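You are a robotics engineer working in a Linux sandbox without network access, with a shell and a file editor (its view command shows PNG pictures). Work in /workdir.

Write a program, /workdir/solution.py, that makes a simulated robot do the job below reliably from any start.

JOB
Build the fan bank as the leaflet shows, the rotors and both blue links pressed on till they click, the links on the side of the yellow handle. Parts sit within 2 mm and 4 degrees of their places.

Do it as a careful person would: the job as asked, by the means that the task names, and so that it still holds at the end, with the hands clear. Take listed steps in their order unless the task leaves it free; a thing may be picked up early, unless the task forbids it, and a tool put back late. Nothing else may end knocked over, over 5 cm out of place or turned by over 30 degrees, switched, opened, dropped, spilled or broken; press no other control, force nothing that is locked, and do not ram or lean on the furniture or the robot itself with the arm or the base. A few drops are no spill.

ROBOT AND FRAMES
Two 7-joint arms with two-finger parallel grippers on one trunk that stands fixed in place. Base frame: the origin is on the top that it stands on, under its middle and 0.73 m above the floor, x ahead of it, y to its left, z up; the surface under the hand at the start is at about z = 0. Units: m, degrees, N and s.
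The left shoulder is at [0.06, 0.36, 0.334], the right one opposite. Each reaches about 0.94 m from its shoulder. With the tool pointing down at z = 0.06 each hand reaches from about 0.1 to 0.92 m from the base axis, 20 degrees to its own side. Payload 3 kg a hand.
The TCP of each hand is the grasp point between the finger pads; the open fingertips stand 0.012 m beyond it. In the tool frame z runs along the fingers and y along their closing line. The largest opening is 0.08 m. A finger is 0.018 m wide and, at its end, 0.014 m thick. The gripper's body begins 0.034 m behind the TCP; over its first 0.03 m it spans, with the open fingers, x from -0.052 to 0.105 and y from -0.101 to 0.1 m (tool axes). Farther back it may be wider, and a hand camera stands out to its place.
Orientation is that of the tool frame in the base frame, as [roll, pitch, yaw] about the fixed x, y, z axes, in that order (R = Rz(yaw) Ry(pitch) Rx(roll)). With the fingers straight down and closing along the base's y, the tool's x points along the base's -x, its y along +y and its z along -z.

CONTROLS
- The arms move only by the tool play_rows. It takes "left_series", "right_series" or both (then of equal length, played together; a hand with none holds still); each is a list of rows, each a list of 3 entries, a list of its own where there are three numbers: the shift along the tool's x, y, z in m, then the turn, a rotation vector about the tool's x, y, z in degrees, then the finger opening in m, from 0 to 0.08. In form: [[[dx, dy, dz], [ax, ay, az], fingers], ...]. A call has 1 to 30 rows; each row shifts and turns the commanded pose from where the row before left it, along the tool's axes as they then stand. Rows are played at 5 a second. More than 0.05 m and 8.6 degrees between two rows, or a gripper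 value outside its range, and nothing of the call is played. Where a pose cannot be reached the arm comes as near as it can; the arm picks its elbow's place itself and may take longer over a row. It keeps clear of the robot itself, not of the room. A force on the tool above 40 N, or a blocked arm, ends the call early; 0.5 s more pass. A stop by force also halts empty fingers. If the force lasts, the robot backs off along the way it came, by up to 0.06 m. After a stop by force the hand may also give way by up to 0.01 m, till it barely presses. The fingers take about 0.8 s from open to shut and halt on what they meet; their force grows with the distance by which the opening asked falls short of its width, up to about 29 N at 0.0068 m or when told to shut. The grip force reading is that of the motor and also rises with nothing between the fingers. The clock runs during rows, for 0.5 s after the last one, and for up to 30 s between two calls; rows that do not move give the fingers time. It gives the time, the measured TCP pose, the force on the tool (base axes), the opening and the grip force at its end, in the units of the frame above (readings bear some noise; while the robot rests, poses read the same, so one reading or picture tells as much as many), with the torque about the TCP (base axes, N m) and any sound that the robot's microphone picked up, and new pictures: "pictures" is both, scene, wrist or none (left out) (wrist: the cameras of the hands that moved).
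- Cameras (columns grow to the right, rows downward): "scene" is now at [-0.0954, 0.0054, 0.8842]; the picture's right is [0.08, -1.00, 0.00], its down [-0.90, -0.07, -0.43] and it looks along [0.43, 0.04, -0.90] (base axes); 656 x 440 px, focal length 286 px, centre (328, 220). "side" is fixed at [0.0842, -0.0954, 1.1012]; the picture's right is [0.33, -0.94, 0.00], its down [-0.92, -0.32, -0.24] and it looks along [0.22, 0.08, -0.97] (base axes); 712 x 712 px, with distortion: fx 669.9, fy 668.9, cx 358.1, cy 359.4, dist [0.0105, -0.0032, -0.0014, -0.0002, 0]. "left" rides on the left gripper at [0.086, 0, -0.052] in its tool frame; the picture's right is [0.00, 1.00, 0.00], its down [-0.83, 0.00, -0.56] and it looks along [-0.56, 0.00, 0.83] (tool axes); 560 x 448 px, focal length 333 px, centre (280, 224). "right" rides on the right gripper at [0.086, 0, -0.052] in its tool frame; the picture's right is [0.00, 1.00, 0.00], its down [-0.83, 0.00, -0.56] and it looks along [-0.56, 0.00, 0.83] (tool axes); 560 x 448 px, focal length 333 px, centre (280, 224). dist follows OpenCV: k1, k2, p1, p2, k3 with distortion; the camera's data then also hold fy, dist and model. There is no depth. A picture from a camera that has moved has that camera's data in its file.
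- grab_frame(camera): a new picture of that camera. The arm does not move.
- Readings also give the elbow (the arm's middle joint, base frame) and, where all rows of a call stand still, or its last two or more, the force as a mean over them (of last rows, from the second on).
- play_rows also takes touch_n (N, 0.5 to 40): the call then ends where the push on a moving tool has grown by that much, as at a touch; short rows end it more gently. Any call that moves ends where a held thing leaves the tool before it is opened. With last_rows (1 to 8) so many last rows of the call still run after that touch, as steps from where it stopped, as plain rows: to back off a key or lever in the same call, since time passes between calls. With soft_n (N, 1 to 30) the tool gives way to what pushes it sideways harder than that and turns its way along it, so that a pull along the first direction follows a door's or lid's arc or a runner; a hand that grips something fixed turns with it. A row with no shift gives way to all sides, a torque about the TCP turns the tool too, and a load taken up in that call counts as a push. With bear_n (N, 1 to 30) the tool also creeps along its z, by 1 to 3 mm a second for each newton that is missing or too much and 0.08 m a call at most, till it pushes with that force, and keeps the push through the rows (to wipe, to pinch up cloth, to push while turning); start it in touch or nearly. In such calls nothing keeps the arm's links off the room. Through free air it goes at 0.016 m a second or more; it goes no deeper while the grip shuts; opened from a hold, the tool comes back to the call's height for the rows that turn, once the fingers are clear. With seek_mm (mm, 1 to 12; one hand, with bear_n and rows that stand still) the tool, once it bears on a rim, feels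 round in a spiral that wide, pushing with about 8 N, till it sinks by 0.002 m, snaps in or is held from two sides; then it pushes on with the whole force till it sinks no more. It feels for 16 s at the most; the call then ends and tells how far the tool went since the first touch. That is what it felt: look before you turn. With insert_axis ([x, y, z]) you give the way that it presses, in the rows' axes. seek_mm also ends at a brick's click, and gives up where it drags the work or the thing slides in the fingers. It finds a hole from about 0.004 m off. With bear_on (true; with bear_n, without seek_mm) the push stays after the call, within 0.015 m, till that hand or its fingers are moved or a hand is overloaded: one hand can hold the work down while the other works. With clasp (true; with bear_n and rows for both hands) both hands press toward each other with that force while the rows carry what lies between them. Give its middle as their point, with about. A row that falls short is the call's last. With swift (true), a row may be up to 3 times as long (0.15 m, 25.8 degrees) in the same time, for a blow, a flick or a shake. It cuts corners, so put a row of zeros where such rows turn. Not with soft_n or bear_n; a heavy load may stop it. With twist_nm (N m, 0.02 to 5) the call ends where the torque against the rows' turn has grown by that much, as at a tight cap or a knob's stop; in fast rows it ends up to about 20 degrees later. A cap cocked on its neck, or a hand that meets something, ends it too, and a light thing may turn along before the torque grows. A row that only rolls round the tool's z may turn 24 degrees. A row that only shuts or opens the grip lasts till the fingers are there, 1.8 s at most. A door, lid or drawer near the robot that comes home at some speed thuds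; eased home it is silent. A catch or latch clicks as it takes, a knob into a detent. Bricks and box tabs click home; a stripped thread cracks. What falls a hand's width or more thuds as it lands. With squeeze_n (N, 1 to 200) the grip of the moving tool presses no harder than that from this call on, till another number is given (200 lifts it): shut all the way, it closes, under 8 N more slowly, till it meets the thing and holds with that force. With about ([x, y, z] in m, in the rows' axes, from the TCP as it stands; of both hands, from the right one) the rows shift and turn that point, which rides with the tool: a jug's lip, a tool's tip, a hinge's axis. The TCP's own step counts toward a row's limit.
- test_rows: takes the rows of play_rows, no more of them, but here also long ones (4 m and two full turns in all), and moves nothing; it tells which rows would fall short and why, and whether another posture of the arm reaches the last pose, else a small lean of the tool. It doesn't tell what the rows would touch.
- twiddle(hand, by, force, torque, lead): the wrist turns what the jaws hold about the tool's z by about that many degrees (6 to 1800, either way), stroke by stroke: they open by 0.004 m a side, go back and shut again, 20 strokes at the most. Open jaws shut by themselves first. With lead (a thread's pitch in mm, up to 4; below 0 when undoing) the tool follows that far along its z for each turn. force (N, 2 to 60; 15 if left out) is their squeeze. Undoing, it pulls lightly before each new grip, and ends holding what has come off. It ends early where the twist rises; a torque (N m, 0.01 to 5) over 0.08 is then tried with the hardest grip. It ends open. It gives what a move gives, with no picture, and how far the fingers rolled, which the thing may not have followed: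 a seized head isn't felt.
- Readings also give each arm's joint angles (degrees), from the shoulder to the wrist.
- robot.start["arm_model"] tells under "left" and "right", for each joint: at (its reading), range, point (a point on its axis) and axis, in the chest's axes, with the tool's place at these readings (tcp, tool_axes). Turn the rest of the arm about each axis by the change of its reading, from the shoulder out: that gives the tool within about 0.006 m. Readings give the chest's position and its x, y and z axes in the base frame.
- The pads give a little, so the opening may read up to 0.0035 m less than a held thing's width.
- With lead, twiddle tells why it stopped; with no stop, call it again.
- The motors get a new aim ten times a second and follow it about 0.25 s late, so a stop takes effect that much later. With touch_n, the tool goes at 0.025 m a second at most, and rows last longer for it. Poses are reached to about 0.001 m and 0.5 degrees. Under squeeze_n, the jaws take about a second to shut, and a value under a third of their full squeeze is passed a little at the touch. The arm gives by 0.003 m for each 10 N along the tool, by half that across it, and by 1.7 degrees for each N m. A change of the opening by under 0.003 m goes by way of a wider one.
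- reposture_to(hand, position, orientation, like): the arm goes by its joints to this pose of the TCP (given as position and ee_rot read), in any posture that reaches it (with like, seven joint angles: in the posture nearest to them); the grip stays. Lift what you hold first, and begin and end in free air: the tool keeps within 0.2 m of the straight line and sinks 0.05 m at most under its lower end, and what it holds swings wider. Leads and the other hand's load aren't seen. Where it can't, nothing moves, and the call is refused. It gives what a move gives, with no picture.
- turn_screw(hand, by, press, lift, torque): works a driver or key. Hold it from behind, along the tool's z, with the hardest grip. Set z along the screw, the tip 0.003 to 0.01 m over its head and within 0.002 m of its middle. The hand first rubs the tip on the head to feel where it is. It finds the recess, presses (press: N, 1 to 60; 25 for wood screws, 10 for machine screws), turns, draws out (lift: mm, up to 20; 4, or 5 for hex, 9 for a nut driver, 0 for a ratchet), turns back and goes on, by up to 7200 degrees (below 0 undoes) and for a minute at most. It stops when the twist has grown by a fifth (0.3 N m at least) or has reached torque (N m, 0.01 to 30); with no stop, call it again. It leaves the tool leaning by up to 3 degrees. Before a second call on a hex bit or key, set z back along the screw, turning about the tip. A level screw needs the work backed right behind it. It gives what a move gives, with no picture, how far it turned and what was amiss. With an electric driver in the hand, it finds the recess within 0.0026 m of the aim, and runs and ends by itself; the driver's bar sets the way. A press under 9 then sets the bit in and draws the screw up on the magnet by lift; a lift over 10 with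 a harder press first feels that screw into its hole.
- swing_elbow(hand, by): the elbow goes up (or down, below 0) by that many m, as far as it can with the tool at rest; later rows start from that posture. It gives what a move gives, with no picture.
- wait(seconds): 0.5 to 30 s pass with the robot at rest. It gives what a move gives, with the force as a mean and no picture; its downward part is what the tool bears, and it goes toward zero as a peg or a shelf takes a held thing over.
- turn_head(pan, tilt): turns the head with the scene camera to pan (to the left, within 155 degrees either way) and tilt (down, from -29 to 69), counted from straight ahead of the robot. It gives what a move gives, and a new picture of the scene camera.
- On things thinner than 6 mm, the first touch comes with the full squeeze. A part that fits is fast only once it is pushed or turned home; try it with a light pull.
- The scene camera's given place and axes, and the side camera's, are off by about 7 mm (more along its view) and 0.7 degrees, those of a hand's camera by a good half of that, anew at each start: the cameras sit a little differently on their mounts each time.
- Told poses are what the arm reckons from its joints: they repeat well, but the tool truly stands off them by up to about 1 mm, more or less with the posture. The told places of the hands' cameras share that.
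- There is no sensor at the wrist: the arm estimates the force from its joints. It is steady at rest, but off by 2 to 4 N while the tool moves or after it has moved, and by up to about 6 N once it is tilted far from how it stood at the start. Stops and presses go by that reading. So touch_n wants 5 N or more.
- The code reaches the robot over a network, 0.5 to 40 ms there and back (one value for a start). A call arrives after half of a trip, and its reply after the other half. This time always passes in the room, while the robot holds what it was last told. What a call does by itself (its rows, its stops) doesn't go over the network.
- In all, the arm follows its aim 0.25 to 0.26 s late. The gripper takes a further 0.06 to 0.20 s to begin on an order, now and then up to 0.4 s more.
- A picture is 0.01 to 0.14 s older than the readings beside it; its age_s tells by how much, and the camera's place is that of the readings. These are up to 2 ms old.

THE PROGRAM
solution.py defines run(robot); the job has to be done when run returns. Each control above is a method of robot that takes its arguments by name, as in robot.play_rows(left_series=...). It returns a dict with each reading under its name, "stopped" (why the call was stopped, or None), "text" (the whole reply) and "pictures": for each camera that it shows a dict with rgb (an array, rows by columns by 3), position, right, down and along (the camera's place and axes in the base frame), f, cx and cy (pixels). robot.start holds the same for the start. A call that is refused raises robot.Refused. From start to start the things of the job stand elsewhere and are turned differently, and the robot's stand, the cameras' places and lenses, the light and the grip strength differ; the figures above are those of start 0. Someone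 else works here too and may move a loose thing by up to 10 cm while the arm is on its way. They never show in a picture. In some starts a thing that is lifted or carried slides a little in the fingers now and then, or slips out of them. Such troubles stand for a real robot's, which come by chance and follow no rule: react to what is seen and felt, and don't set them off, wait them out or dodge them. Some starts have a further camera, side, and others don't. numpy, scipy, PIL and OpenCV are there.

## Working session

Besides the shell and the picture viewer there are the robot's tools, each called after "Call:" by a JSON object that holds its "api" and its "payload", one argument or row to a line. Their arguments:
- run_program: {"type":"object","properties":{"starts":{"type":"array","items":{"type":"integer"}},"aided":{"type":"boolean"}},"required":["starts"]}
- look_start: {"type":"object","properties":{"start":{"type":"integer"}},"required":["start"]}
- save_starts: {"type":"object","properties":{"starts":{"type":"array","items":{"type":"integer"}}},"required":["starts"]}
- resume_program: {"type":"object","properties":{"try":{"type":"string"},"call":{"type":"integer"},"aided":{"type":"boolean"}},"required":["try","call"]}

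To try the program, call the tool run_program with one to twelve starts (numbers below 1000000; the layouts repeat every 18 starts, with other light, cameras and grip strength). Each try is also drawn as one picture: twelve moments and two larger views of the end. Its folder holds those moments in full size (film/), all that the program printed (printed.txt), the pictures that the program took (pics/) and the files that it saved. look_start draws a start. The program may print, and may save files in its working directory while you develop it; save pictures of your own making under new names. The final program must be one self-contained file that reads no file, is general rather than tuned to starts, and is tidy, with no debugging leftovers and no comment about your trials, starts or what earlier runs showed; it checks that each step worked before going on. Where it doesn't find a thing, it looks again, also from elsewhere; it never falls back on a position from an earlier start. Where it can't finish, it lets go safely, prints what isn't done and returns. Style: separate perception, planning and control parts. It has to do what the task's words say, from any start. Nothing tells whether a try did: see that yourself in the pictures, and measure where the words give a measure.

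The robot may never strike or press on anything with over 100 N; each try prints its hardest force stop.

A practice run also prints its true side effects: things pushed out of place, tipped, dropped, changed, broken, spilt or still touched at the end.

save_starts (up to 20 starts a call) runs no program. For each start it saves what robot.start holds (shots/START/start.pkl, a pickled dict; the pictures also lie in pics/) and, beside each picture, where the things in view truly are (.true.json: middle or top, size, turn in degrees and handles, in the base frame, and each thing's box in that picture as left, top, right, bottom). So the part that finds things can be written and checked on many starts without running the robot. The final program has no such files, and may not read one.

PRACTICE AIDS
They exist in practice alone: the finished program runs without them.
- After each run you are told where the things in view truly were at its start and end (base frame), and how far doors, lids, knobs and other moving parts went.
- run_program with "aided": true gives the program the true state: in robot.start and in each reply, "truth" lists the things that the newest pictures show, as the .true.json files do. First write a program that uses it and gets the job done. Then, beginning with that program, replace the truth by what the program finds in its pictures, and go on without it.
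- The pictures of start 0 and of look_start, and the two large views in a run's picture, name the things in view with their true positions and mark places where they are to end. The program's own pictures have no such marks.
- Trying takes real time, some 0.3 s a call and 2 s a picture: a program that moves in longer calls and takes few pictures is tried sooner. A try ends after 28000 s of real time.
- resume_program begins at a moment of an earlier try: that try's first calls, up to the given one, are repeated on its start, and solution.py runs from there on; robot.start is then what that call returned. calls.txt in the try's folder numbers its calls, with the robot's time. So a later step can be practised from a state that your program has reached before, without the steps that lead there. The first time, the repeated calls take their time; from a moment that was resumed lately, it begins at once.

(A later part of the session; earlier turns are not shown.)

```bash
cd /workdir && cat dev/p7_control.py dev/dbg.py
```

```text
# ======================================================================================
# Control: the arms
# ======================================================================================

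TOUCH = 7.0                      # N; the lightest push that the arm's own estimate tells from free motion
GIVE = 0.3 * MM                  # by how much the arm gives for each newton


class Trouble(Exception):
    """A step did not work; the bench has to be looked at afresh, at the given place or else under the hand."""

    def __init__(self, what, place=None):
        super().__init__(what)
        self.place = place


class Rig:
    """The robot's controls, with its latest readings."""

    def __init__(self, robot):
        self.robot, self.readings = robot, dict(robot.start)
        self.clicks = 0

    def call(self, control, **arguments):
        try:
            reply = getattr(self.robot, control)(**arguments)
        except self.robot.Refused as refusal:
            return {"stopped": f"refused: {refusal}", "text": ""}
        self.readings.update(reply)
        self.clicks += any(line.startswith("heard") and ("snap" in line or "click" in line)
                           for line in reply["text"].splitlines())
        return reply

    def picture(self, camera):
        return self.call("grab_frame", camera=camera)["pictures"][camera]


class Arm:
    """One arm: its moves, its fingers and its camera."""

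    def __init__(self, rig, side):
        self.rig, self.side = rig, side
        chest = Pose(rig.readings["chest position"], np.array(rig.readings["chest axes"]).T)
        self.chain = Chain(rig.readings["arm_model"][side], chest)
        self.planner = None
        self.opening = min(self.width, 0.08)
        self.mount = None            # the camera's pose in the tool's frame
        self.load = None             # the part in the fingers, with its pose in the tool's frame

    def reading(self, name):
        return self.rig.readings[f"{self.side}_{name}"]

    @property
    def pose(self):
        R = Rotation.from_euler("xyz", self.reading("ee_rot"), degrees=True).as_matrix()
        return Pose(self.reading("position"), R)

    @property
    def height(self):
        return self.reading("position")[2]

    @property
    def joints(self):
        return np.radians(self.reading("joint angles"))

    @property
    def width(self):
        return self.reading("width")

    @property
    def hand(self):
        if self.load is None:
            return Hand(self.opening)
        return Hand(self.width, self.load.pose(self.load.kind.points()))

    def look(self):
        picture = self.rig.picture(self.side)
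        self.mount = self.mount or self.pose.inv() @ told_camera(picture)
        return View(picture, self.pose @ self.mount, finger_blockers(self.pose, self.width))

    def play(self, rows, **options):
        """Play the rows; tells whether they ran to their end."""
        reply = self.rig.call("play_rows", **{f"{self.side}_series": rows}, **options)
        self.check_load()
        return not reply["stopped"] and "out of reach" not in reply["text"]

    def check_load(self):
        if self.load and self.width < 4 * MM:
            name, self.load = self.load.kind.name, None
            raise Trouble(f"the {name} slipped out of the fingers")

    def rest(self, rows=1, **options):
        return self.play([[[0, 0, 0], [0, 0, 0], self.opening]] * rows, **options)

    def set_fingers(self, opening):
        if opening != self.opening:
            self.opening = opening
            self.rest(2)

    def grasp(self, part, grip):
        """Shut the fingers on a part, which centres it; tells whether what they meet is as wide as it should be."""
        self.opening = 0.0
        if not self.rest(2):
            self.glide(self.pose.raised(1.0 * MM))
            self.rest(2)
        if -3.5 * MM < self.width - grip.width < 1.5 * MM:
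            hold = self.pose.inv() @ part.pose
            self.load = Part(part.kind, hold.shifted(-hold(grip.tool.p)[1] * Y))
        return self.load is not None

    def let_go(self, opening):
        self.load = None
        self.set_fingers(opening)

    def glide(self, target, stride=0.015, **options):
        """Move the tool along a straight line; tells whether it got there."""
        R, step = self.pose.R, self.pose.step_to(target)
        distance, angle = self.pose.gap_to(target)
        count = int(np.clip(np.ceil(max(distance / stride, angle / 5)), 1, 30))
        twist, rows = R.T @ step[3:] / count, []
        for _ in range(count):
            rows.append([(R.T @ step[:3] / count).tolist(), np.degrees(twist).tolist(), self.opening])
            R = R @ Rotation.from_rotvec(twist).as_matrix()
        return self.play(rows, **options)

    def settle(self, target):
        """Bring the tool to a nearby pose in free air, correcting till the readings agree."""
        for _ in range(4):
            distance, angle = self.pose.gap_to(target)
            if (distance < 0.35 * MM and angle < 0.2) or not self.glide(target):
                break
        if self.pose.gap_to(target)[0] > 2 * MM:
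            self.planner.shunned.append(self.joints)
            raise Trouble(f"the {self.side} hand was held up")

    def sink(self, height, force=TOUCH, stride=2.5 * MM):
        """Feel straight down to that height; tells how far over it the tool has come to rest.

        The force estimate also jumps in free air, so a touch counts only where a second push gets no farther.
        """
        for _ in range(4):
            before = self.height
            if self.glide(self.pose.raised(height - before), stride, touch_n=force) or before - self.height < MM:
                break
        return self.height - height

    def rise(self):
        """Lift the hand straight up till it is over everything on the bench."""
        high = self.hand.hover(self.pose)
        if high.p[2] - self.height > 3 * MM:
            self.glide(high, stride=0.01)

    def travel(self, goal):
        """Go through free air to the posture goal."""
        self.rise()
        way = self.planner.route(self.joints, goal, self.hand)
        if way is None:
            self.planner.shunned.append(goal)
            raise Trouble(f"the {self.side} arm has no free way")
        for end in way:
            start = self.joints
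            count = int(np.degrees(np.abs(end - start).max()) / 50 + 0.99)
            for q in np.linspace(start, end, count + 1)[1:]:
                self.swing(q)
        self.rest()

    def swing(self, q):
        tool = self.chain.pose(q)
        reply = self.rig.call("reposture_to", hand=self.side, position=tool.p.tolist(), like=np.degrees(q).tolist(),
                              orientation=Rotation.from_matrix(tool.R).as_euler("xyz", degrees=True).tolist())
        if reply["stopped"]:
            self.rest(3)
            self.planner.shunned.append(q)
            raise Trouble(f"the {self.side} arm did not get through: {reply['stopped']}")
        self.check_load()
import pickle,time
np.set_printoptions(precision=2,suppress=True,linewidth=200)
def ps(p): return 'None' if p is None else '%s %s'%((p.p*1000).round(1),Rotation.from_matrix(p.R).as_euler('xyz',degrees=True).round(1))
class D: n=0; job=None; share=0; calls=0
LOG=open('log.txt','w'); _print=print
def log(*a): _print('[%d %.0fs]'%(D.calls,D.job.rig.readings['clock'] if D.job else 0),*a,file=LOG,flush=True)
def print(*a): _print('[%d]'%D.calls,*a); _print(*a,file=LOG,flush=True)
def hook(owner,name,after=None,before=None):
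    g=globals(); f=g[name] if owner is None else getattr(owner,name)
    def w(*a,**k):
        if before: before(*a,**k)
        r=f(*a,**k)
        if after: after(r,*a,**k)
        return r
    if owner is None: g[name]=w
    else: setattr(owner,name,w)
def _call(r,rig,control,**k):
    D.calls+=1
    t=[l for l in r['text'].splitlines() if l.startswith(('heard','stopped','refused')) or 'out of reach' in l]
    if r.get('stopped') and not t: t=[r['stopped']]
    t=[l for l in t if 'as much as was asked' not in l]
    if t: log('   !',control,' | '.join(t)[:230])
    if 'truth' in r and r['truth']: D.truth=r['truth']
hook(Rig,'call',_call)
def pp(p): return None if p is None else (p.p,p.R)
def _look(v,arm):
    D.n+=1; b=D.job.bench
    pickle.dump(dict(rgb=v.rgb,position=v.camera.p,right=v.camera.R[:,0],down=v.camera.R[:,1],along=v.camera.R[:,2],f=v.focal[0],cx=v.centre[0]+.5,cy=v.centre[1]+.5,
        tool=pp(arm.pose),w=arm.width,mount=pp(arm.mount),side=arm.side,load=arm.load and (KINDS.index(arm.load.kind),pp(arm.load.pose)),q=arm.joints,
        board=pp(b.board),carrier=pp(b.carrier),leaf=pp(b.leaflet_on_board),loose=[(KINDS.index(p.kind),pp(p.pose)) for p in b.loose],fitted=[(KINDS.index(k),i) for k,i in b.fitted],
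        truth=arm.rig.readings.get('truth')),open('v%03d.pkl'%D.n,'wb'))
hook(Arm,'look',_look)
hook(Job,'__init__',lambda r,j,robot: setattr(D,'job',j))
def _fit(r,*a,**k): D.share=r.share
hook(None,'fit_model',_fit); hook(None,'best_fit',_fit); hook(None,'refine',_fit)
def near_truth(kind,pose):
    T=[t for t in D.job.rig.readings.get('truth') or [] if kind.name.split()[-1] in t['name']]
    if not T or pose is None: return ''
    t=min(T,key=lambda t:np.linalg.norm(pose.p-t['centre'])); return '  TRUE %s y%s t%s'%(np.array(t['centre'])*1000,t.get('yaw'),t.get('tilt'))
def dp(a,b): return 'None' if b is None else 'd%s %s'%((a.step_to(b)[:3]*1000).round(1),np.degrees(a.step_to(b)[3:]).round(1))
hook(None,'measure',lambda r,v,p,b,*a: log('  v%d measure'%D.n,p.kind.name,ps(r),dp(p.pose,r),'%.2f'%D.share,near_truth(p.kind,r)))
hook(None,'measure_hold',lambda r,v,t,l: log('  v%d hold'%D.n,dp(l.pose,r),'%.2f'%Fit(v,LOOKS[l.kind].held,t@(r or l.pose)@LOOKS[l.kind].pivot,NEAR_SLACK).share))
hook(None,'measure_carrier',lambda r,v,b,g,d: log('  v%d carrier'%D.n,dp(g,r),'%.2f'%D.share))
hook(None,'find_carrier',lambda r,v,b,g: log('  v%d FIND carrier'%D.n,dp(g,r),'%.2f'%D.share))
hook(None,'measure_stand',lambda r,v,g,d: log('  v%d stand'%D.n,dp(g,r),'%.2f'%D.share))
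hook(None,'calibrate',lambda r,s,c: log('calib',len(s),'mount',ps(r[0]),'carrier',ps(r[1])))
hook(None,'take_stock',lambda r,v,b,k: log('v%d stock'%D.n,' '.join('%s(%d,%d,%d/t%d)'%(p.kind.name.split()[-1][0].upper(),*(p.pose.p*1000),p.pose.tilt) for p in b.loose)))
def _plan(m,arms,b,part,failed=()):
    if m.arm: t=part.pose@m.grip.tool; log('PLAN',part.kind.name,ps(part.pose),m.arm.side,'cost %.1f lean %d open %d'%(m.cost,np.degrees(np.arcsin(t.R[2,0])),m.grip.opening*1000),m.goals[0].place,np.degrees(m.posture).round().astype(int))
hook(None,'plan_move',_plan)
hook(Arm,'sink',lambda r,a,h,force=7,stride=0: log('    sink to %.1f F%d left %.1f'%(h*1000,force,r*1000),'F',np.array(a.reading('wrist_force'))))
hook(Arm,'grasp',lambda r,a,p,w: log('    grasp',r,'%.1f'%(a.width*1000),a.reading('grip_force')))
hook(Job,'press',lambda r,j,low,k: log('    pressed',k.name,'left %.1f'%((j.arm.height-low.p[2])*1000),dp(low,j.arm.pose)))
hook(None,'is_seated',lambda r,v,b,k,i,c: log('  SEATED' if r else '  NOT SEATED',k.name,i))

T0=time.time()
hook(Job,'finish',lambda r,j: log('REAL %.0fs cpu %.0fs'%(time.time()-T0,time.process_time())))
```

```bash
cd /workdir && cat dev/p6_plan.py
```

```text
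# ======================================================================================
# Planning: postures and routes that keep clear of things
# ======================================================================================

TRAVEL_FLOOR = 0.064             # nothing that travels comes lower than this
HOVER_FLOOR = 0.076              # the lowest point of a hovering hand and its load
ARM_GAP = 0.018                  # the least distance from the room and from the robot itself
PARKED = np.radians([0, -48, 0, 118, 0, 110, 0])

MAST = [Box((0, 0), (0, 0), (0, 60), 55), Box((-80, 80), (-25, 25), (70, 115)),
        Box((0, 0), (0, 0), (0, 760), 25, Pose((-0.014, 0, 0.104), turn(Y, -11.6))),
        Box((-170, -110), (0, 0), (880, 900), 90)]
ARM_FOOT = [Box((-120, 30), (-55, 55), (-334, -334), 42), Box((-70, 0), (0, 0), (-334, -240), 72)]


CAMERA_PLACE = np.array([86, 0, -52]) * MM
CAMERA_SIGHT = unit([-0.56, 0, 0.83])


def finger_points(opening):
    """Points on the outside of both fingers, in the tool's frame."""
    half = opening / MM / 2
    rings = [((0, 7, 14), FINGER_REACH), ((0, 15), 3), ((0, 16), -6), ((10, 22), -20)]
    return np.array([(x, side * (half + y), z) for side in (-1, 1) for ys, z in rings for y in ys
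                     for x in (-FINGER_HALF, 0, FINGER_HALF)]) * MM


# Balls that cover the gripper's body, the box on its back and the camera: x, y, z and radius in mm.
HAND_BALLS = np.array([(0, y, z, 20) for y in range(-84, 85, 21) for z in (-53, -87)]
                      + [(x, y, z, 1) for x, z in ((-52, -45), (-52, -85), (96, -49), (112, -75))
                         for y in (-17, 0, 17)]
                      + [(92, 0, -70, 20), (55, 0, -85, 14), (-55, 0, -128, 18), (0, 0, -130, 54)]) * MM


class Hand:
    """The balls that cover a hand with its fingers so far apart, and the points of the load that it holds."""

    def __init__(self, opening, load=np.zeros((0, 3))):
        fingers = finger_points(opening)
        self.points = np.vstack([HAND_BALLS[:, :3], fingers, load])
        self.radii = np.r_[HAND_BALLS[:, 3], np.zeros(len(fingers) + len(load))]
        self.body, self.fingers = slice(len(HAND_BALLS)), slice(len(HAND_BALLS), len(HAND_BALLS) + len(fingers))

    def hover(self, tool):
        """The tool raised till all of the hand and its load is over everything on the bench."""
        return tool.raised(max(HOVER_FLOOR - (tool(self.points)[:, 2] - self.radii).min(), 0.0))


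def hinge(value, enough):
    """0 where the value is enough, rising to 1 where it is 0."""
    return np.maximum(1 - value / enough, 0) ** 2


class Planner:
    """Plans for one arm while the other one is parked."""

    def __init__(self, chain, other):
        self.chain = chain
        self.shunned = []
        self.random = np.random.default_rng(0)
        self.foot = Obstacles([box.at(Pose(chain.point[1])) for box in ARM_FOOT])
        self.robot = MAST + [box.at(Pose(other.point[1])) for box in ARM_FOOT]
        self.other, self.room = other, None

    def set_room(self, things, q=PARKED):
        """Take note of the large things in the room and of the other arm's posture."""
        frames = self.other.frames(q[None])
        balls = [Box((0, 0), (0, 0), (0, 0), radius / MM + 12, Pose(p))
                 for p, radius in zip(self.other.balls_of(frames)[0], self.other.radii)]
        hand = Box((-40, 100), (-90, 90), (-95, 0), 15, self.other.pose(q))
        self.room = Obstacles(things + self.robot + balls + [hand])

    def arm_gaps(self, frames, hand):
        """How far the arm keeps from the room and itself, and its hand from the arm."""
        chain = self.chain
        balls, link = chain.balls_of(frames), chain.link_of
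        p, R = chain.tool_of(frames)
        body = hand.points[::2] @ R.transpose(0, 2, 1) + p[:, None]

        def between(a, a_radii, b, b_radii):
            return (np.linalg.norm(a[:, :, None] - b[:, None], axis=-1) - a_radii[:, None] - b_radii).min((1, 2))

        wrist, trunk, arm, fore = link >= 5, link <= 2, link <= 4, (link >= 3) & (link <= 5)
        return np.min([(self.room.distance(balls) - chain.radii).min(1),
                       (balls[:, fore, 2] - chain.radii[fore]).min(1) - TRAVEL_FLOOR + ARM_GAP,
                       (self.foot.distance(balls[:, link >= 4]) - chain.radii[link >= 4]).min(1),
                       between(balls[:, wrist], chain.radii[wrist], balls[:, trunk], chain.radii[trunk]),
                       between(balls[:, link == 4], chain.radii[link == 4], balls[:, link == 0],
                               chain.radii[link == 0]),
                       between(body, hand.radii[::2], balls[:, arm], chain.radii[arm])], 0)

    def hand_gaps(self, points, hand):
        return (np.minimum(self.room.distance(points), self.foot.distance(points)) - hand.radii).min(-1)

    def travel_gaps(self, q, hand):
        """The least distance from anything in the postures q, counted so that ARM_GAP is just enough."""
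        frames = self.chain.frames(q)
        p, R = self.chain.tool_of(frames)
        points = hand.points @ R.transpose(0, 2, 1) + p[:, None]
        return np.min([self.arm_gaps(frames, hand), self.hand_gaps(points, hand),
                       (points[..., 2] - hand.radii).min(1) - TRAVEL_FLOOR + ARM_GAP,
                       self.chain.margins(q).min(1) * 0.02], 0)

    def strain(self, q):
        """How awkward the postures are: near the ends of joints, twisted, or like one that has failed."""
        cost = 3 * hinge(self.chain.margins(q), np.array([20, 20, 20, 9, 20, 14, 30])).sum(1)
        cost += 0.25 * q[:, 2] ** 2 + 0.12 * q[:, 4] ** 2 + 0.05 * q[:, 0] ** 2 + 0.04 * q[:, 6] ** 2
        for failed in self.shunned:
            cost += 8 * hinge(np.linalg.norm(q - failed, axis=1), 0.7)
        return cost

    def stroke(self, low, hand, things, near):
        """The cost and the hover posture of the best straight way down to the tool pose low."""
        heights = np.linspace(0, hand.hover(low).p[2] - low.p[2], 7)
        points = low(hand.points) + np.r_[0, 3 * MM, heights[1::2], heights[-1]][:, None, None] * Z
        room = self.hand_gaps(points, hand).min()
        body = (things.distance(points[:, hand.body]) - hand.radii[hand.body]).min()
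        fingers = things.distance(points[:, hand.fingers]).min(1)
        if room < 6 * MM or body < 2 * MM or fingers[1:].min() < 0.3 * MM or fingers[0] < -1.5 * MM:
            return np.inf, None
        cost = 2 * hinge(room, 0.03) + hinge(body, 0.012) + 3 * hinge(fingers[1:].min(), 3.5 * MM)
        cost += 2 * (fingers[0] < 0.3 * MM)
        q = self.chain.postures(low, step=4.0)
        if len(q) == 0:
            return np.inf, None
        q = first = q[np.argsort(self.strain(q))[:48:2]]
        strain, margin, gap = np.zeros(len(q)), np.full(len(q), np.inf), np.full(len(q), np.inf)
        for step, height in enumerate(heights):
            q, frames, miss = self.chain.track(q, low.raised(height))
            strain = np.maximum(strain, self.strain(q))
            margin = np.minimum(margin, np.where(miss < MM, self.chain.margins(q).min(1), -1))
            if step % 3 == 0:
                gap = np.minimum(gap, self.arm_gaps(frames, hand))
        cost = cost + strain + 3 * hinge(gap - ARM_GAP, 0.04) + 0.8 * ((q - first) ** 2).sum(1)
        cost += 0.1 * np.linalg.norm(q - near, axis=1)
        cost[(margin < 1.5) | (gap < ARM_GAP)] = np.inf
        return cost.min(), q[cost.argmin()]

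    def perch(self, tool, hand, near):
        """The cost and the best posture for a tool pose in free air."""
        q = self.chain.postures(tool, step=4.0)
        if len(q) == 0:
            return np.inf, None
        q = q[np.argsort(self.strain(q))[:48:2]]
        gap = self.travel_gaps(q, hand)
        cost = self.strain(q) + 3 * hinge(gap - ARM_GAP, 0.04) + 0.1 * np.linalg.norm(q - near, axis=1)
        cost[gap < ARM_GAP] = np.inf
        return cost.min(), q[cost.argmin()]

    def outlook(self, point, distance, hand, near, yaws=ALL_ROUND, leans=(34, 17)):
        """The cost and the best posture for a look at the point from that distance; the first lean is preferred."""
        best = np.inf, None
        for yaw, lean in itertools.product(yaws, leans):
            R = tool_turn(yaw, lean)
            tool = Pose(point - R @ (CAMERA_PLACE + distance * CAMERA_SIGHT), R)
            cost, q = self.perch(hand.hover(tool), hand, near)
            best = min(best, (cost + abs(lean - leans[0]) / 50, q), key=lambda option: option[0])
        return best

    def route(self, start, goal, hand):
        """Postures that lead from start to goal by straight moves of the joints, or None."""
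        need = min(ARM_GAP, self.travel_gaps(np.array([start, goal]), hand).min() - 2 * MM)

        def worst(a, b):
            q = np.linspace(a, b, 3 + int(np.abs(b - a).max() / np.radians(2.5)))
            gaps = self.travel_gaps(q, hand)
            return q[gaps.argmin()] if gaps.min() < need else None

        def repair(a, b, depth, scatter):
            tight = worst(a, b)
            if tight is None or depth == 0:
                return [b] if tight is None else None
            q = tight + self.random.normal(size=(120, 7)) * np.geomspace(0.04, scatter, 120)[:, None]
            gaps = self.travel_gaps(q, hand)
            via = q[np.argmin(np.linalg.norm(q - tight, axis=1) - 30 * np.minimum(gaps, ARM_GAP + 0.015))]
            before = repair(a, via, depth - 1, scatter)
            after = before and repair(via, b, depth - 1, scatter)
            return after and before + after

        for scatter in (0.3, 0.5, 0.8):
            way = repair(start, goal, 4, scatter)
            if way:
                return way
        before = repair(start, PARKED, 4, 0.5)
        after = before and repair(PARKED, goal, 4, 0.5)
        return after and before + after


# ======================================================================================
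# Planning: how to take a part and where to bring it
# ======================================================================================

LEANS = (0, 10, -10, 20, -20, 28, -28)
SKIM = 1.2                       # mm between the fingertips and what a flat part lies on
STAND_TILT = 13.0                # a link that is let go on a stand with this tilt settles upright
SPOTS = [(x, y) for y in (-290, -340, 290, 340) for x in (20, -50, 90)]


class Grip:
    """A way to hold a part: the tool's pose in the part's frame, the width there and the opening to come with."""

    def __init__(self, tool, width, opening, bias):
        self.tool, self.width, self.opening, self.bias = tool, width, opening, bias


class Goal:
    """A pose to bring a part to, given in a frame that can be measured anew.

    place is "seat", "stand" or "spot", and the last entry metres of the way down are guided.
    """

    def __init__(self, place, frame, local, entry, index=None, bias=0.0):
        self.place, self.frame, self.local, self.entry = place, frame, local, entry
        self.index, self.bias = index, bias

    @property
    def pose(self):
        return self.frame @ self.local


class Move:
    """A planned move of a part: by which arm, with what grip, from what hover posture and to which goals."""

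    def __init__(self, cost=np.inf, arm=None, grip=None, posture=None, goals=()):
        self.cost, self.arm, self.grip, self.posture, self.goals = cost, arm, grip, posture, goals


def lean_bias(lean):
    return (lean / 25) ** 2


def upright_grips(kind):
    """Grips from above. A link may also be taken higher up or with less room, to get by its neighbours.

    The filter's plate is best kept away from under the camera, from which it would hide the carrier.
    """
    x, y, floor = kind.grip
    lifts, narrowings = ((0, 3, 5.5), (0, 5)) if kind is LINK else ((0,), (0,))
    return [Grip(grip_at(x, y, floor + lift, yaw, lean), kind.width, kind.opening - narrowing * MM,
                 lean_bias(lean) + 0.15 * lift + 0.1 * narrowing + 1.5 * (kind is FILTER and yaw != 0))
            for yaw, lean, lift, narrowing in itertools.product(kind.grip_yaws, LEANS, lifts, narrowings)]


def slanted_grips():
    """Grips on the ends of a lying link, slanted toward its pins so far that the hand can stand it up."""
    lying = Pose(R=turn(X, 90))
    return [Grip(lying.inv() @ grip_at(0, -back, SKIM - 4.5, yaw, lean), LINK.width, LINK.opening - narrowing * MM,
                 bias + 0.1 * narrowing)
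            for back, yaw, lean, bias in ((11.6, 270, 45, 0.0), (11.0, 90, -32, 0.5)) for narrowing in (0, 5)]


def any_grips(pose):
    """Grips from above along each level axis of a link in any attitude."""
    grips = []
    for k, axis in enumerate(pose.R.T):
        if abs(axis[2]) < 0.5:
            frame = level(pose(6.5 * MM * Z), heading(axis))
            points = (frame.inv() @ pose)(LINK.points()) / MM
            low, high = points.min(0), points.max(0)
            floor = max(low[2] + SKIM, points[:8, 2].max() - 9)
            width = (high[0] - low[0]) * MM
            for yaw, lean, aside, room in itertools.product((90, 270), (0, 15, -15, 28, -28), (0, 5, -5), (11, 6)):
                tool = pose.inv() @ frame @ grip_at((low[0] + high[0]) / 2, aside, floor, yaw, lean)
                grips.append(Grip(tool, width, width + room * MM,
                                  lean_bias(lean) + 0.7 * k + 0.1 * abs(aside) + 0.1 * (11 - room)))
    return grips


def urgency(bench, part, tool, failed):
    """Sorts the parts of one kind: first what lies on the carrier or a stand, last what has given trouble."""
    point = part.pose.p
    places = [box.at(bench.carrier) for box in CARRIER] + [STAND.at(bench.board @ stand) for stand in STANDS]
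    begun = Obstacles(places).distance(point * [1, 1, 0] + BOARD_TOP * MM * Z) < 0.005
    troubles = sum(np.linalg.norm((pose.p - point)[:2]) < 0.02 for pose in failed)
    return 0.3 * troubles - begun + np.linalg.norm(point - tool.p)


def is_started(bench, part):
    """Whether a part stands in an open seat, so far down that it may have clicked."""
    seats = [bench.seat(part.kind, index) for index in bench.open_seats(part.kind)]
    return any(part.shift_to(seat.raised(lift)) < 3 * MM for seat in seats
               for lift in np.linspace(0, 0.4 * part.kind.entry, 4))


def seat_goals(bench, part):
    """The next open seat, or the one that the part is on already, with each turn that fits."""
    kind = part.kind
    index = min(bench.open_seats(kind), key=lambda k: part.pose.gap_to(bench.seat(kind, k))[0] > 0.03)
    return [Goal("seat", bench.carrier, kind.seats[index] @ level((0, 0, 0), yaw), kind.entry, index)
            for yaw in kind.turns]


def stand_goals(bench, part):
    tilted = Pose(4.5 * MM * np.sin(np.radians(STAND_TILT)) * Z, turn(X, STAND_TILT))
    stands = [bench.board @ stand for stand in STANDS]
    return [Goal("stand", stand, level((0, 0, 0), yaw) @ tilted, LINK.entry) for stand in stands for yaw in (0, 180)
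            if all(other is part or other.pose.gap_to(stand)[0] > 0.025 for other in bench.loose)]


def spot_goals(bench, part, attitude):
    """Free spots on the board on which the part could lie in this attitude, turned in any way."""
    things, points = bench.small_things(but=part), part.kind.points()
    goals = []
    for (x, y), yaw in itertools.product(SPOTS, range(0, 360, 45)):
        R = turn(Z, yaw) @ attitude
        goal = Goal("spot", bench.board, Pose((x * MM, y * MM, -(points @ R[2]).min()), R), 0.0)
        around = goal.pose.p * [1, 1, 0] + np.vstack([circle(k * np.abs(points).max() / MM, BOARD_TOP + 5, n=16)
                                                      for k in (0, 0.8, 1.6)])
        if things.distance(around).min() > 4.9 * MM:
            goals.append(goal)
    return goals


def choose_goal(planner, bench, part, grip, goals, near, bound=np.inf, known=None):
    """The cost, the goal and its hover posture that are best for a part in this grip, if under the bound."""
    hand = Hand(grip.opening, grip.tool.inv()(part.kind.points()))
    best, known = (bound, None, None), {} if known is None else known
    for goal in goals:
        if goal.bias < best[0]:
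            low = goal.pose @ grip.tool
            key = (grip.opening, *(low.p.round(4) + 0.0), *(low.R.round(2).flatten() + 0.0))
            if key not in known:
                known[key] = planner.stroke(low, hand, bench.small_things(part, goal.pose.p), near)
            cost, q = known[key]
            if goal.bias + cost < best[0]:
                best = goal.bias + cost, goal, q
    return best


def choose_move(arms, bench, part, grips, goals, failed=()):
    """The best move of a part. arms maps each arm to its bias; failed lists tool poses that did not work."""
    things, best = bench.small_things(part, part.pose.p), Move()
    known = {arm: {} for arm in arms}
    for grip, arm in sorted(itertools.product(grips, arms), key=lambda pair: pair[0].bias + arms[pair[1]]):
        low = part.pose @ grip.tool
        cost = grip.bias + arms[arm] + 1.5 * sum(np.all(np.less(low.gap_to(tool), (3 * MM, 8))) for tool in failed)
        if cost + 0.4 < best.cost:
            taking, q = arm.planner.stroke(low, Hand(grip.opening), things, arm.joints)
            if cost + taking + 0.2 < best.cost:
                putting, goal, _ = choose_goal(arm.planner, bench, part, grip, goals, q,
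                                               best.cost - cost - taking, known[arm])
                if goal:
                    best = Move(cost + taking + putting, arm, grip, q, goals)
    return best


def plan_move(arms, bench, part, failed=()):
    """The part's next move: to its seat or, for a link that does not stand upright, a step toward that."""
    if part.kind is not LINK or part.pose.tilt < 30:
        return choose_move(arms, bench, part, upright_grips(part.kind), seat_goals(bench, part), failed)
    if abs(part.pose.R[2, 1]) < 0.85:
        along = part.pose.R[:, 0 if abs(part.pose.R[2, 0]) < 0.5 else 1]
        tipped = turn(X, 45) @ turn(Z, -heading(along)) @ part.pose.R
        return choose_move(arms, bench, part, any_grips(part.pose), spot_goals(bench, part, tipped)[:16], failed)
    if part.pose.R[2, 1] < 0:
        part.pose = part.pose @ level((0, 0, 0), 180)
    stands = stand_goals(bench, part)
    direct = choose_move(arms, bench, part, slanted_grips(), stands, failed)
    if direct.cost < 4.0:
        return direct
    others, spots = copy.copy(bench), spot_goals(bench, part, turn(X, 90))[:32]
    others.loose = [other for other in bench.loose if other is not part]
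    for goal in spots:
        goal.bias = 1.0 + choose_move(arms, others, Part(LINK, goal.pose), slanted_grips()[:1], stands).cost
    spots = sorted(spots, key=lambda goal: goal.bias)[:4]
    detour = choose_move(arms, bench, part, any_grips(part.pose), spots, failed)
    return min(direct, detour, key=lambda move: move.cost)
```

```bash
cd /workdir && cat dev/p4_find.py
```

```text
# ======================================================================================
# Perception: what the things look like
# ======================================================================================

def patches(mask):
    """The middles and the areas in pixels of a mask's patches."""
    _, _, stats, middles = cv2.connectedComponentsWithStats(mask.astype(np.uint8), connectivity=4)
    return middles[1:], stats[1:, cv2.CC_STAT_AREA]


def by_colour(colour, least, most):
    """A finder of the pixels amid patches of that colour, full or pale, with an area between these in square mm."""
    def find(view, _table):
        found = []
        for shade in (colour, "pale " + colour):
            pixels, areas = patches(view.mask(shade))
            for pixel, area in zip(pixels[areas > 15], areas[areas > 15]):
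                scale = view.depth(view.on_plane([pixel], 0.025)[0]) / view.focal[0] / MM
                if least < area * scale ** 2 < most and all(np.hypot(*(pixel - p)) * scale > 4 for p in found):
                    found.append(pixel)
        return found[:8]
    return find


def by_ring(channel, radius, height, cell, least):
    """A finder of the pixels amid level rings at about that height, across which the channel rises outward.

    It looks at the table from straight above, in cells that many mm wide, and lets the edges vote.
    """
    cells = round(radius / cell)
    span = np.arange(-cells - 4, cells + 5)
    across = np.stack(np.meshgrid(span, span, indexing="ij"), -1)
    ring = np.exp(-((np.linalg.norm(across, axis=-1) - radius / cell) / 1.5) ** 2)
    kernel = np.float32(unit(across) * (ring / ring.sum())[..., None])

    def find(view, table):
        xs, ys = np.meshgrid(*(np.arange(*bounds, cell) for bounds in table.bounds[:2]), indexing="ij")
        grid = table.pose(np.stack([xs, ys, np.full(xs.shape, height - BOARD_TOP)], -1) * MM)
        pixels = np.float32(view.project(grid))
        flat = cv2.remap(view.channel(channel), pixels, None, cv2.INTER_LINEAR, borderMode=cv2.BORDER_REPLICATE)
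        slope = np.stack(np.gradient(cv2.GaussianBlur(flat, (0, 0), 1.0)), -1)
        slope /= np.linalg.norm(slope, axis=-1, keepdims=True) + 3.0
        votes = sum(cv2.filter2D(slope[..., k], -1, kernel[..., k]) for k in (0, 1))
        peaks = (votes > least) & (votes == ndimage.maximum_filter(votes, 2 * cells))
        return pixels[peaks][np.argsort(-votes[peaks])[:8]]
    return find


class Look:
    """How a kind of part shows in pictures.

    The finder gives pixels where its point mark may be. It may rest in any of the attitudes, turned by any of the
    yaws; doubt tells how far such a guess may be off. solids are the bodies with which it hides other things.
    held are its outlines about the point where it is gripped. In the fingers anything may be behind it, so only
    those in the steady channels keep their sign there.
    """

    def __init__(self, kind, outlines, solids, finder, mark, yaws, doubt, steady=(), attitudes=(np.eye(3),)):
        self.outlines, self.solids, self.pivot = outlines, solids, Pose(np.array(kind.grip) * MM)
        self.held = [(outline if outline.channel in steady else outline.unsigned()).at(self.pivot.inv())
                     for outline in outlines]
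        self.finder, self.mark = finder, np.array(mark) * MM
        self.yaws, self.doubt, self.attitudes = yaws, doubt, attitudes


def filter_look():
    plate, handle = Solid(FILTER.boxes[0].corners()), Solid(bevelled(FILTER.boxes[1], 0.9))
    outlines = [Outline(plate.vertices, "g", -1, behind=[handle], spacing=6),
                Outline(handle.vertices, "yellow", 1, behind=[Solid(plate.vertices + 2 * MM * X)], spacing=4)]
    outlines += [Outline(circle(2.5, 0, at), "light", -1, behind=[handle], spacing=1.5) for at in PINS]
    return Look(FILTER, outlines, [plate, handle], by_colour("yellow", 200, 2500), (-54, 0, 8),
                range(0, 360, 15), spread(6, 3, 2, 8), steady=("yellow",))


def housing_look():
    body = np.vstack([lathe([(3, 0), (3, -25)], (x, y), 16) for x in (-43, 43) for y in (-43, 43)])
    outlines = [Outline(body, "white", 1, keep=lambda points: points[:, 2] > -0.5 * MM),
                Outline(body, spacing=5, keep=lambda points: points[:, 2] <= -0.5 * MM),
                Outline(circle(43.75, 0, n=72), "white", -1),
                Outline(lathe([(12, -21), (12, -13), (9.7, -10)], n=36), "red", 1)]
    outlines += [Outline(circle(2.15, 0, at), "white", -1, spacing=1.5) for at in HOLES]
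    return Look(HOUSING, outlines, [Solid(HOUSING.points())], by_ring("white", 43.75, 35, 2.0, 0.27), (0, 0, 0),
                range(0, 90, 15), spread(5, 6, 8, 10), steady=("red",))


def rotor_look():
    outlines = [Outline(circle(11.15, 0, n=48), "pink", -1, spacing=1.5),
                Outline(lathe([(15.2, 0), (16, -0.8)], n=48))]
    solids = [Solid(lathe([(16, 0), (16, -20)])), Solid(lathe([(42, -8), (42, -20)]))]
    return Look(ROTOR, outlines, solids, by_ring("pink", 11.15, 32, 1.2, 0.36), (0, 0, 0), (0,),
                spread(5, 1.5, 2, 0.01), steady=("pink",))


def link_look():
    body = Solid(bevelled(LINK.boxes[0], 0.8))
    pins = [Solid(lathe([(1.5, 0), (1.5, -4.5), (0.6, -6.7)], (x, 0), 12)) for x in (-LINK_PIN, LINK_PIN)]
    outlines = [Outline(body.vertices, "blue", 1, behind=pins, spacing=1.5)]
    outlines += [Outline(pin.vertices, "gold", 1, behind=[body], spacing=1.5) for pin in pins]
    return Look(LINK, outlines, [Solid(LINK.points())], by_colour("blue", 60, 750), (0, 0, 6.5), range(0, 360, 30),
                spread(3, 0.6, 1.5, 15), attitudes=(np.eye(3), turn(X, 90), turn(X, 180), turn(Y, 90)))


LOOKS = {FILTER: filter_look(), HOUSING: housing_look(), ROTOR: rotor_look(), LINK: link_look()}

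BOARD_OUTLINES = [Outline(corners(*BOARD.bounds[:2], (0,)), "teal", 1)]
LEAFLET_OUTLINES = [Outline(LEAFLET.pose(corners((0,), *LEAFLET.bounds[1:])), "white", 1)]
PIN_OUTLINES = [Outline(lathe([(1.9, 0), (1.9, 11.5), (1.05, 14.5)], at, 16), "red", 1, spacing=2,
                        keep=lambda points: points[:, 2] > 3.5 * MM) for at in PINS]
PLATE_OUTLINE = Outline(corners((-61.7, 54), (-151.2, 151.2), (-2.4, 0)), "teal", -1, spacing=8,
                        keep=lambda points: points[:, 0] < 40 * MM)
STAND_OUTLINES = [Outline(corners((x - 2, x + 2), (-8, 8), (-8, 0)), "teal", -1, spacing=2) for x in (-11, 0, 11)]
NEAR_SLACK = 2.4                 # pixels by which the rounded edges of a held part may be off
LEAFLET_SOLID = Solid(LEAFLET.corners())
LIP_SOLID = Solid(corners((49, 54), (-152, 152), (0, 11)))
SOCKET_SOLID = Solid(corners((-9, 9), (-2.5, 2.5), (-9, -1.2)))      # hides the pins of a link in its seat


def blockers_of(*parts):
    return [(part.pose, solid) for part in parts for solid in LOOKS[part.kind].solids]


def finger_blockers(tool, opening):
    half = opening / MM / 2
    return [(tool, Solid(np.vstack([corners((-9.5, 9.5), (side * (half - 1), side * (half + 15)), (-7, 12)),
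                                    corners((-11, 11), (side * (half + 10), side * (half + 28)), (-37,))])))
            for side in (-1, 1)]


# ======================================================================================
# Perception: finding and measuring the things
# ======================================================================================

def find_bench(view):
    """The board and the leaflet behind it in a picture of the whole table, or None."""
    teal = ndimage.binary_opening(view.mask("teal"), iterations=2)
    if teal.sum() < 500:
        return None
    points = view.on_plane(np.argwhere(teal)[:, ::-1], BOARD_TOP * MM)
    (x, y), (width, height), yaw = cv2.minAreaRect(np.float32(points[:, :2]))
    rough = level((x, y, BOARD_TOP * MM), wrap(yaw + 90 * (width > height), 180))
    sideways = [Pose(y * MM * Y) for y in range(-120, 121, 20)]
    board = best_fit(view, BOARD_OUTLINES, [rough @ shift for shift in sideways], spread(30, 10, 0.7, 3))
    guesses = [board.pose @ LEAFLET_ON_BOARD @ shift.shifted(x * MM * X) for x in (0, 30) for shift in sideways]
    leaflet = best_fit(view, LEAFLET_OUTLINES, guesses, spread(20, 2, 0.5, 5))
    if min(board.share, leaflet.share) < 0.4:
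        return None
    return Bench(board.pose, board.pose.inv() @ leaflet.pose)


def find_pins(view, carrier):
    """The carrier's pose by its pins, from a guess that may be some centimetres off, or None."""
    middles, areas = patches(view.mask("red"))
    middles = middles[(areas > 8) & (areas < 900)]
    pins = carrier(np.c_[PINS, np.full(len(PINS), 7)] * MM)
    expected = view.project(pins)[view.sees(pins)]
    shifts = (middles[:, None] - expected).reshape(-1, 2)
    shifts = shifts[np.linalg.norm(shifts, axis=1) < 60]
    if len(shifts) == 0:
        return None
    apart = np.linalg.norm(shifts[:, None, None] + expected[:, None] - middles, axis=-1).min(2)
    shifts = shifts[np.argsort(np.minimum(apart, 10).sum(1))[:6]] / view.focal * view.depth(carrier.p)
    fit = best_fit(view, PIN_OUTLINES, [carrier.shifted(view.camera.R[:, :2] @ shift) for shift in shifts],
                   spread(15, 15, 2, 3))
    return fit.pose if fit.good else None


def calibrate(sightings, carrier):
    """A correction to a hand camera's mount and the carrier's pose, from views of the pins and their pose in each."""
    matches = [Matches(view, PIN_OUTLINES, pose, 2) for view, pose in sightings]
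    weights = np.concatenate([match.weights for match in matches])
    doubt = np.r_[spread(30, 0.03, 0.02, 0.1), spread(1, 1, 0.2, 0.2)]
    found = np.zeros(12)

    def misses(step):
        pose, mount = carrier.nudged((found + step)[:6]), Pose().nudged((found + step)[6:])
        return np.concatenate([match.misses(pose, match.view.camera @ mount) for match in matches])

    for reach in (200, 40, 10, 6, 6):
        found += robust_step(misses, weights, found, doubt, reach)
    return Pose().nudged(found[6:]), carrier.nudged(found[:6])


def resting_guesses(view, pixel, kind, floors):
    """The poses in which a part rests on one of the floors and shows its mark at the pixel."""
    look = LOOKS[kind]
    for floor, attitude, yaw in itertools.product(floors, look.attitudes, look.yaws):
        R = turn(Z, yaw) @ attitude
        height = floor - ((kind.points() - look.mark) @ R[2]).min()
        yield Pose(view.on_plane([pixel], height)[0] - R @ look.mark, R)


def seated_guesses(view, pixel, kind, bench):
    """The poses in which a part is in a seat, wholly or partly, and shows its mark near the pixel."""
    poses = [bench.seat(kind, index).raised(share * kind.entry)
             for index in range(len(kind.seats)) for share in (0, 0.25, 0.5)]
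    marks = [pose(LOOKS[kind].mark) for pose in poses]
    return [pose for pose, mark in zip(poses, marks) if np.linalg.norm(view.on_plane([pixel], mark[2]) - mark) < 0.01]


def spot(view, kind, bench):
    """The parts of one kind that a picture shows on the table, other than those that are fitted."""
    look, parts = LOOKS[kind], []
    table = TABLE.at(bench.board)
    view = view.blocked_by([(bench.leaflet, LEAFLET_SOLID)])
    for pixel in look.finder(view, table):
        point = view.on_plane([pixel], 0.025)
        if Obstacles([table]).distance(point)[0] < 0.03 and view.sees(point)[0]:
            guesses = list(resting_guesses(view, pixel, kind, bench.floors_near(point[0], kind.radius)))
            fit = refine(view, kind, bench, guesses + seated_guesses(view, pixel, kind, bench))
            part = Part(kind, fit.pose)
            if fit.good and not any(part.is_like(other) for other in parts + bench.fitted_parts()):
                parts.append(part)
    return parts


def take_stock(view, bench, kinds):
    """Bring the list of loose parts of these kinds up to date with a picture."""
    for kind in kinds:
        if bench.open_seats(kind):
            seen = spot(view, kind, bench)
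            gone = [part for part in bench.loose_of(kind) if any(part.is_like(other) for other in seen)
                    or view.sees(part.pose(kind.points()), border=10).all()]
            bench.loose = [part for part in bench.loose if part not in gone] + seen


def at_rest(view, pose, kind, bench):
    """Level poses that look about like this one: with the part's pins or its body on a floor, or else as high as it."""
    axis = np.abs(pose.R[2]).argmax()
    R = Rotation.align_vectors([Z], [np.sign(pose.R[2, axis]) * pose.R[:, axis]])[0].as_matrix() @ pose.R
    drops = [pose.p[2] - floor + (points @ R[2]).min() for floor in bench.floors_near(pose.p, kind.radius)
             for points in (kind.points(), kind.boxes[0].corners())]
    least = min((drop for drop in drops if abs(drop) < 2.5 * MM), default=0.0)
    sight = pose.p - view.camera.p
    return [Pose(pose.p - sight * drop / sight[2], R)
            for drop in {least, *(drop for drop in drops if 2.5 * MM < abs(drop) < 9 * MM)}]


def refine(view, kind, bench, guesses):
    """The best fit of a part from these guesses; one that has it lie at rest is preferred."""
    look = LOOKS[kind]
    if kind is LINK and not bench.open_seats(HOUSING):
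        view = view.blocked_by([(bench.carrier @ seat, SOCKET_SOLID) for seat in LINK.seats])
    free = best_fit(view, look.outlines, guesses, look.doubt)
    if free.share > 0.4:
        doubt = np.minimum(look.doubt, spread(5, 0.15, 0.15, 15))
        fits = [fit_model(view, look.outlines, pose, doubt, (5, 3, 2, 2))
                for pose in at_rest(view, free.pose, kind, bench)]
        resting = max(fits, key=lambda fit: fit.share - 8 * abs(fit.pose.p[2] - free.pose.p[2]))
        if resting.share > free.share - 0.12:
            return resting
    return free


def measure(view, part, bench, least=GOOD_SHARE):
    """The pose of a part that lies about where it was last seen, or None."""
    fit = refine(view, part.kind, bench, [part.pose] + [part.pose.shifted(shift) for shift in circle(4, 0, n=6)])
    return fit.pose if fit.share > least else None


def measure_hold(view, tool, load):
    """The pose of a held part in the tool's frame, or None. It may have slid down the pads or turned on them."""
    look = LOOKS[load.kind]
    pads = Pose(R=turn(Y, np.degrees(np.arctan2(-tool.R[2, 0], -tool.R[2, 2]))))      # its z leads down along them
    view, guess = view.within(tool @ pads), pads.inv() @ load.pose @ look.pivot
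    doubt = 0.15 * np.r_[MM, MM, MM, np.full(3, 1 / load.kind.radius)]
    fit = Fit(view, look.held, fit_model(view, look.held, guess, doubt, (10, 6, 5, 3, 3, 2, 2)).pose, NEAR_SLACK)
    moved = guess.gap_to(fit.pose)[0] > 0.8 * MM
    if moved or fit.share < 0.7:
        slides = [guess.nudged(np.r_[z * MM * Z, np.radians(angle) * Y])
                  for z in (-2, 0, 2, 4, 6, 8) for angle in (0, -5, 5, -12, 12)]
        slid = Fit(view, look.held, best_fit(view, look.held, slides, doubt * [2, 1, 8, 2, 3, 4]).pose, NEAR_SLACK)
        gain = slid.share - fit.share - 1.5e-4 * load.kind.radius * guess.gap_to(slid.pose)[1]
        if gain > (-0.04 if moved else 0.12) and slid.support.sum() > 0.9 * fit.support.sum():
            fit = slid
    return pads @ fit.pose @ look.pivot.inv() if fit.good else None


def carrier_outlines(fitted):
    """The outlines of the carrier's plate, its free pins and the housings on it, with these seats filled."""
    bodies = {key: [Solid(key[0].seats[key[1]](solid.vertices)) for solid in LOOKS[key[0]].solids] for key in fitted}

    def others(*but):
        return [LIP_SOLID] + [solid for key, solids in bodies.items() if key not in but for solid in solids]

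    outlines = [PLATE_OUTLINE.hidden_by(others()[1:])]
    outlines += [pin.hidden_by(others((FILTER, 0))) for k, pin in enumerate(PIN_OUTLINES)
                 if (HOUSING, k // len(HOLES)) not in fitted]
    outlines += [outline.at(HOUSING.seats[index]).hidden_by(others((HOUSING, index), (FILTER, 0)))
                 for kind, index in fitted if kind is HOUSING for outline in LOOKS[HOUSING].outlines]
    return outlines


def measure_carrier(view, fitted, guess, doubt):
    """The carrier's pose where it is about as guessed, or None where too little of it shows."""
    fit = fit_model(view, carrier_outlines(fitted), guess, doubt, (6, 4, 3, 2, 2))
    return fit.pose if fit.good else None


def find_carrier(view, fitted, guess):
    """The carrier's pose, though it may have been shifted by some centimetres, or None."""
    outlines, doubt = carrier_outlines(fitted), spread(4, 1, 0.3, 2)
    fit = fit_model(view, outlines, guess, doubt, (6, 4, 3, 2, 2))
    if fit.share < 0.7:
        steps = np.arange(-112, 113, 14) * MM
        guesses = [guess @ level((x, y, 0), yaw) for x in steps for y in steps for yaw in (-12, 0, 12)]
        plates = [fit_model(view, [PLATE_OUTLINE], guess, spread(10, 0.1, 0.1, 8), (14, 6)) for guess in guesses]
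        plates = [plate.pose for plate in sorted(plates, key=lambda plate: -plate.support.sum())[:12]]
        nearby = [guess.shifted(shift) for radius in (5, 10) for shift in circle(radius, 0, n=radius + 1)]
        fit = max(fit, best_fit(view, outlines, plates + nearby, doubt), key=lambda one: one.good * one.support.sum())
    return fit.pose if fit.good else None


def measure_stand(view, guess, doubt):
    fit = fit_model(view, STAND_OUTLINES, guess, doubt, (6, 4, 3, 2, 2))
    return fit.pose if fit.good else None


def is_seated(view, bench, kind, index, carrier):
    """Whether a picture shows a part of that kind in its seat on the carrier, which is about where it is said."""
    fitted = [key for key in bench.fitted if key != (kind, index)]
    carrier = measure_carrier(view, fitted + [(kind, index)], carrier, spread(1, 0.7, 0.2, 0.4)) or carrier
    over = [Part(other, carrier @ other.seats[k]) for other, k in fitted if KINDS.index(other) >= KINDS.index(kind)]
    seated = Part(kind, carrier @ kind.seats[index])
    pose = measure(view.blocked_by(blockers_of(*over)), seated, bench, FAIR_SHARE)
    return pose is not None and seated.shift_to(pose) < 2.2 * MM
```

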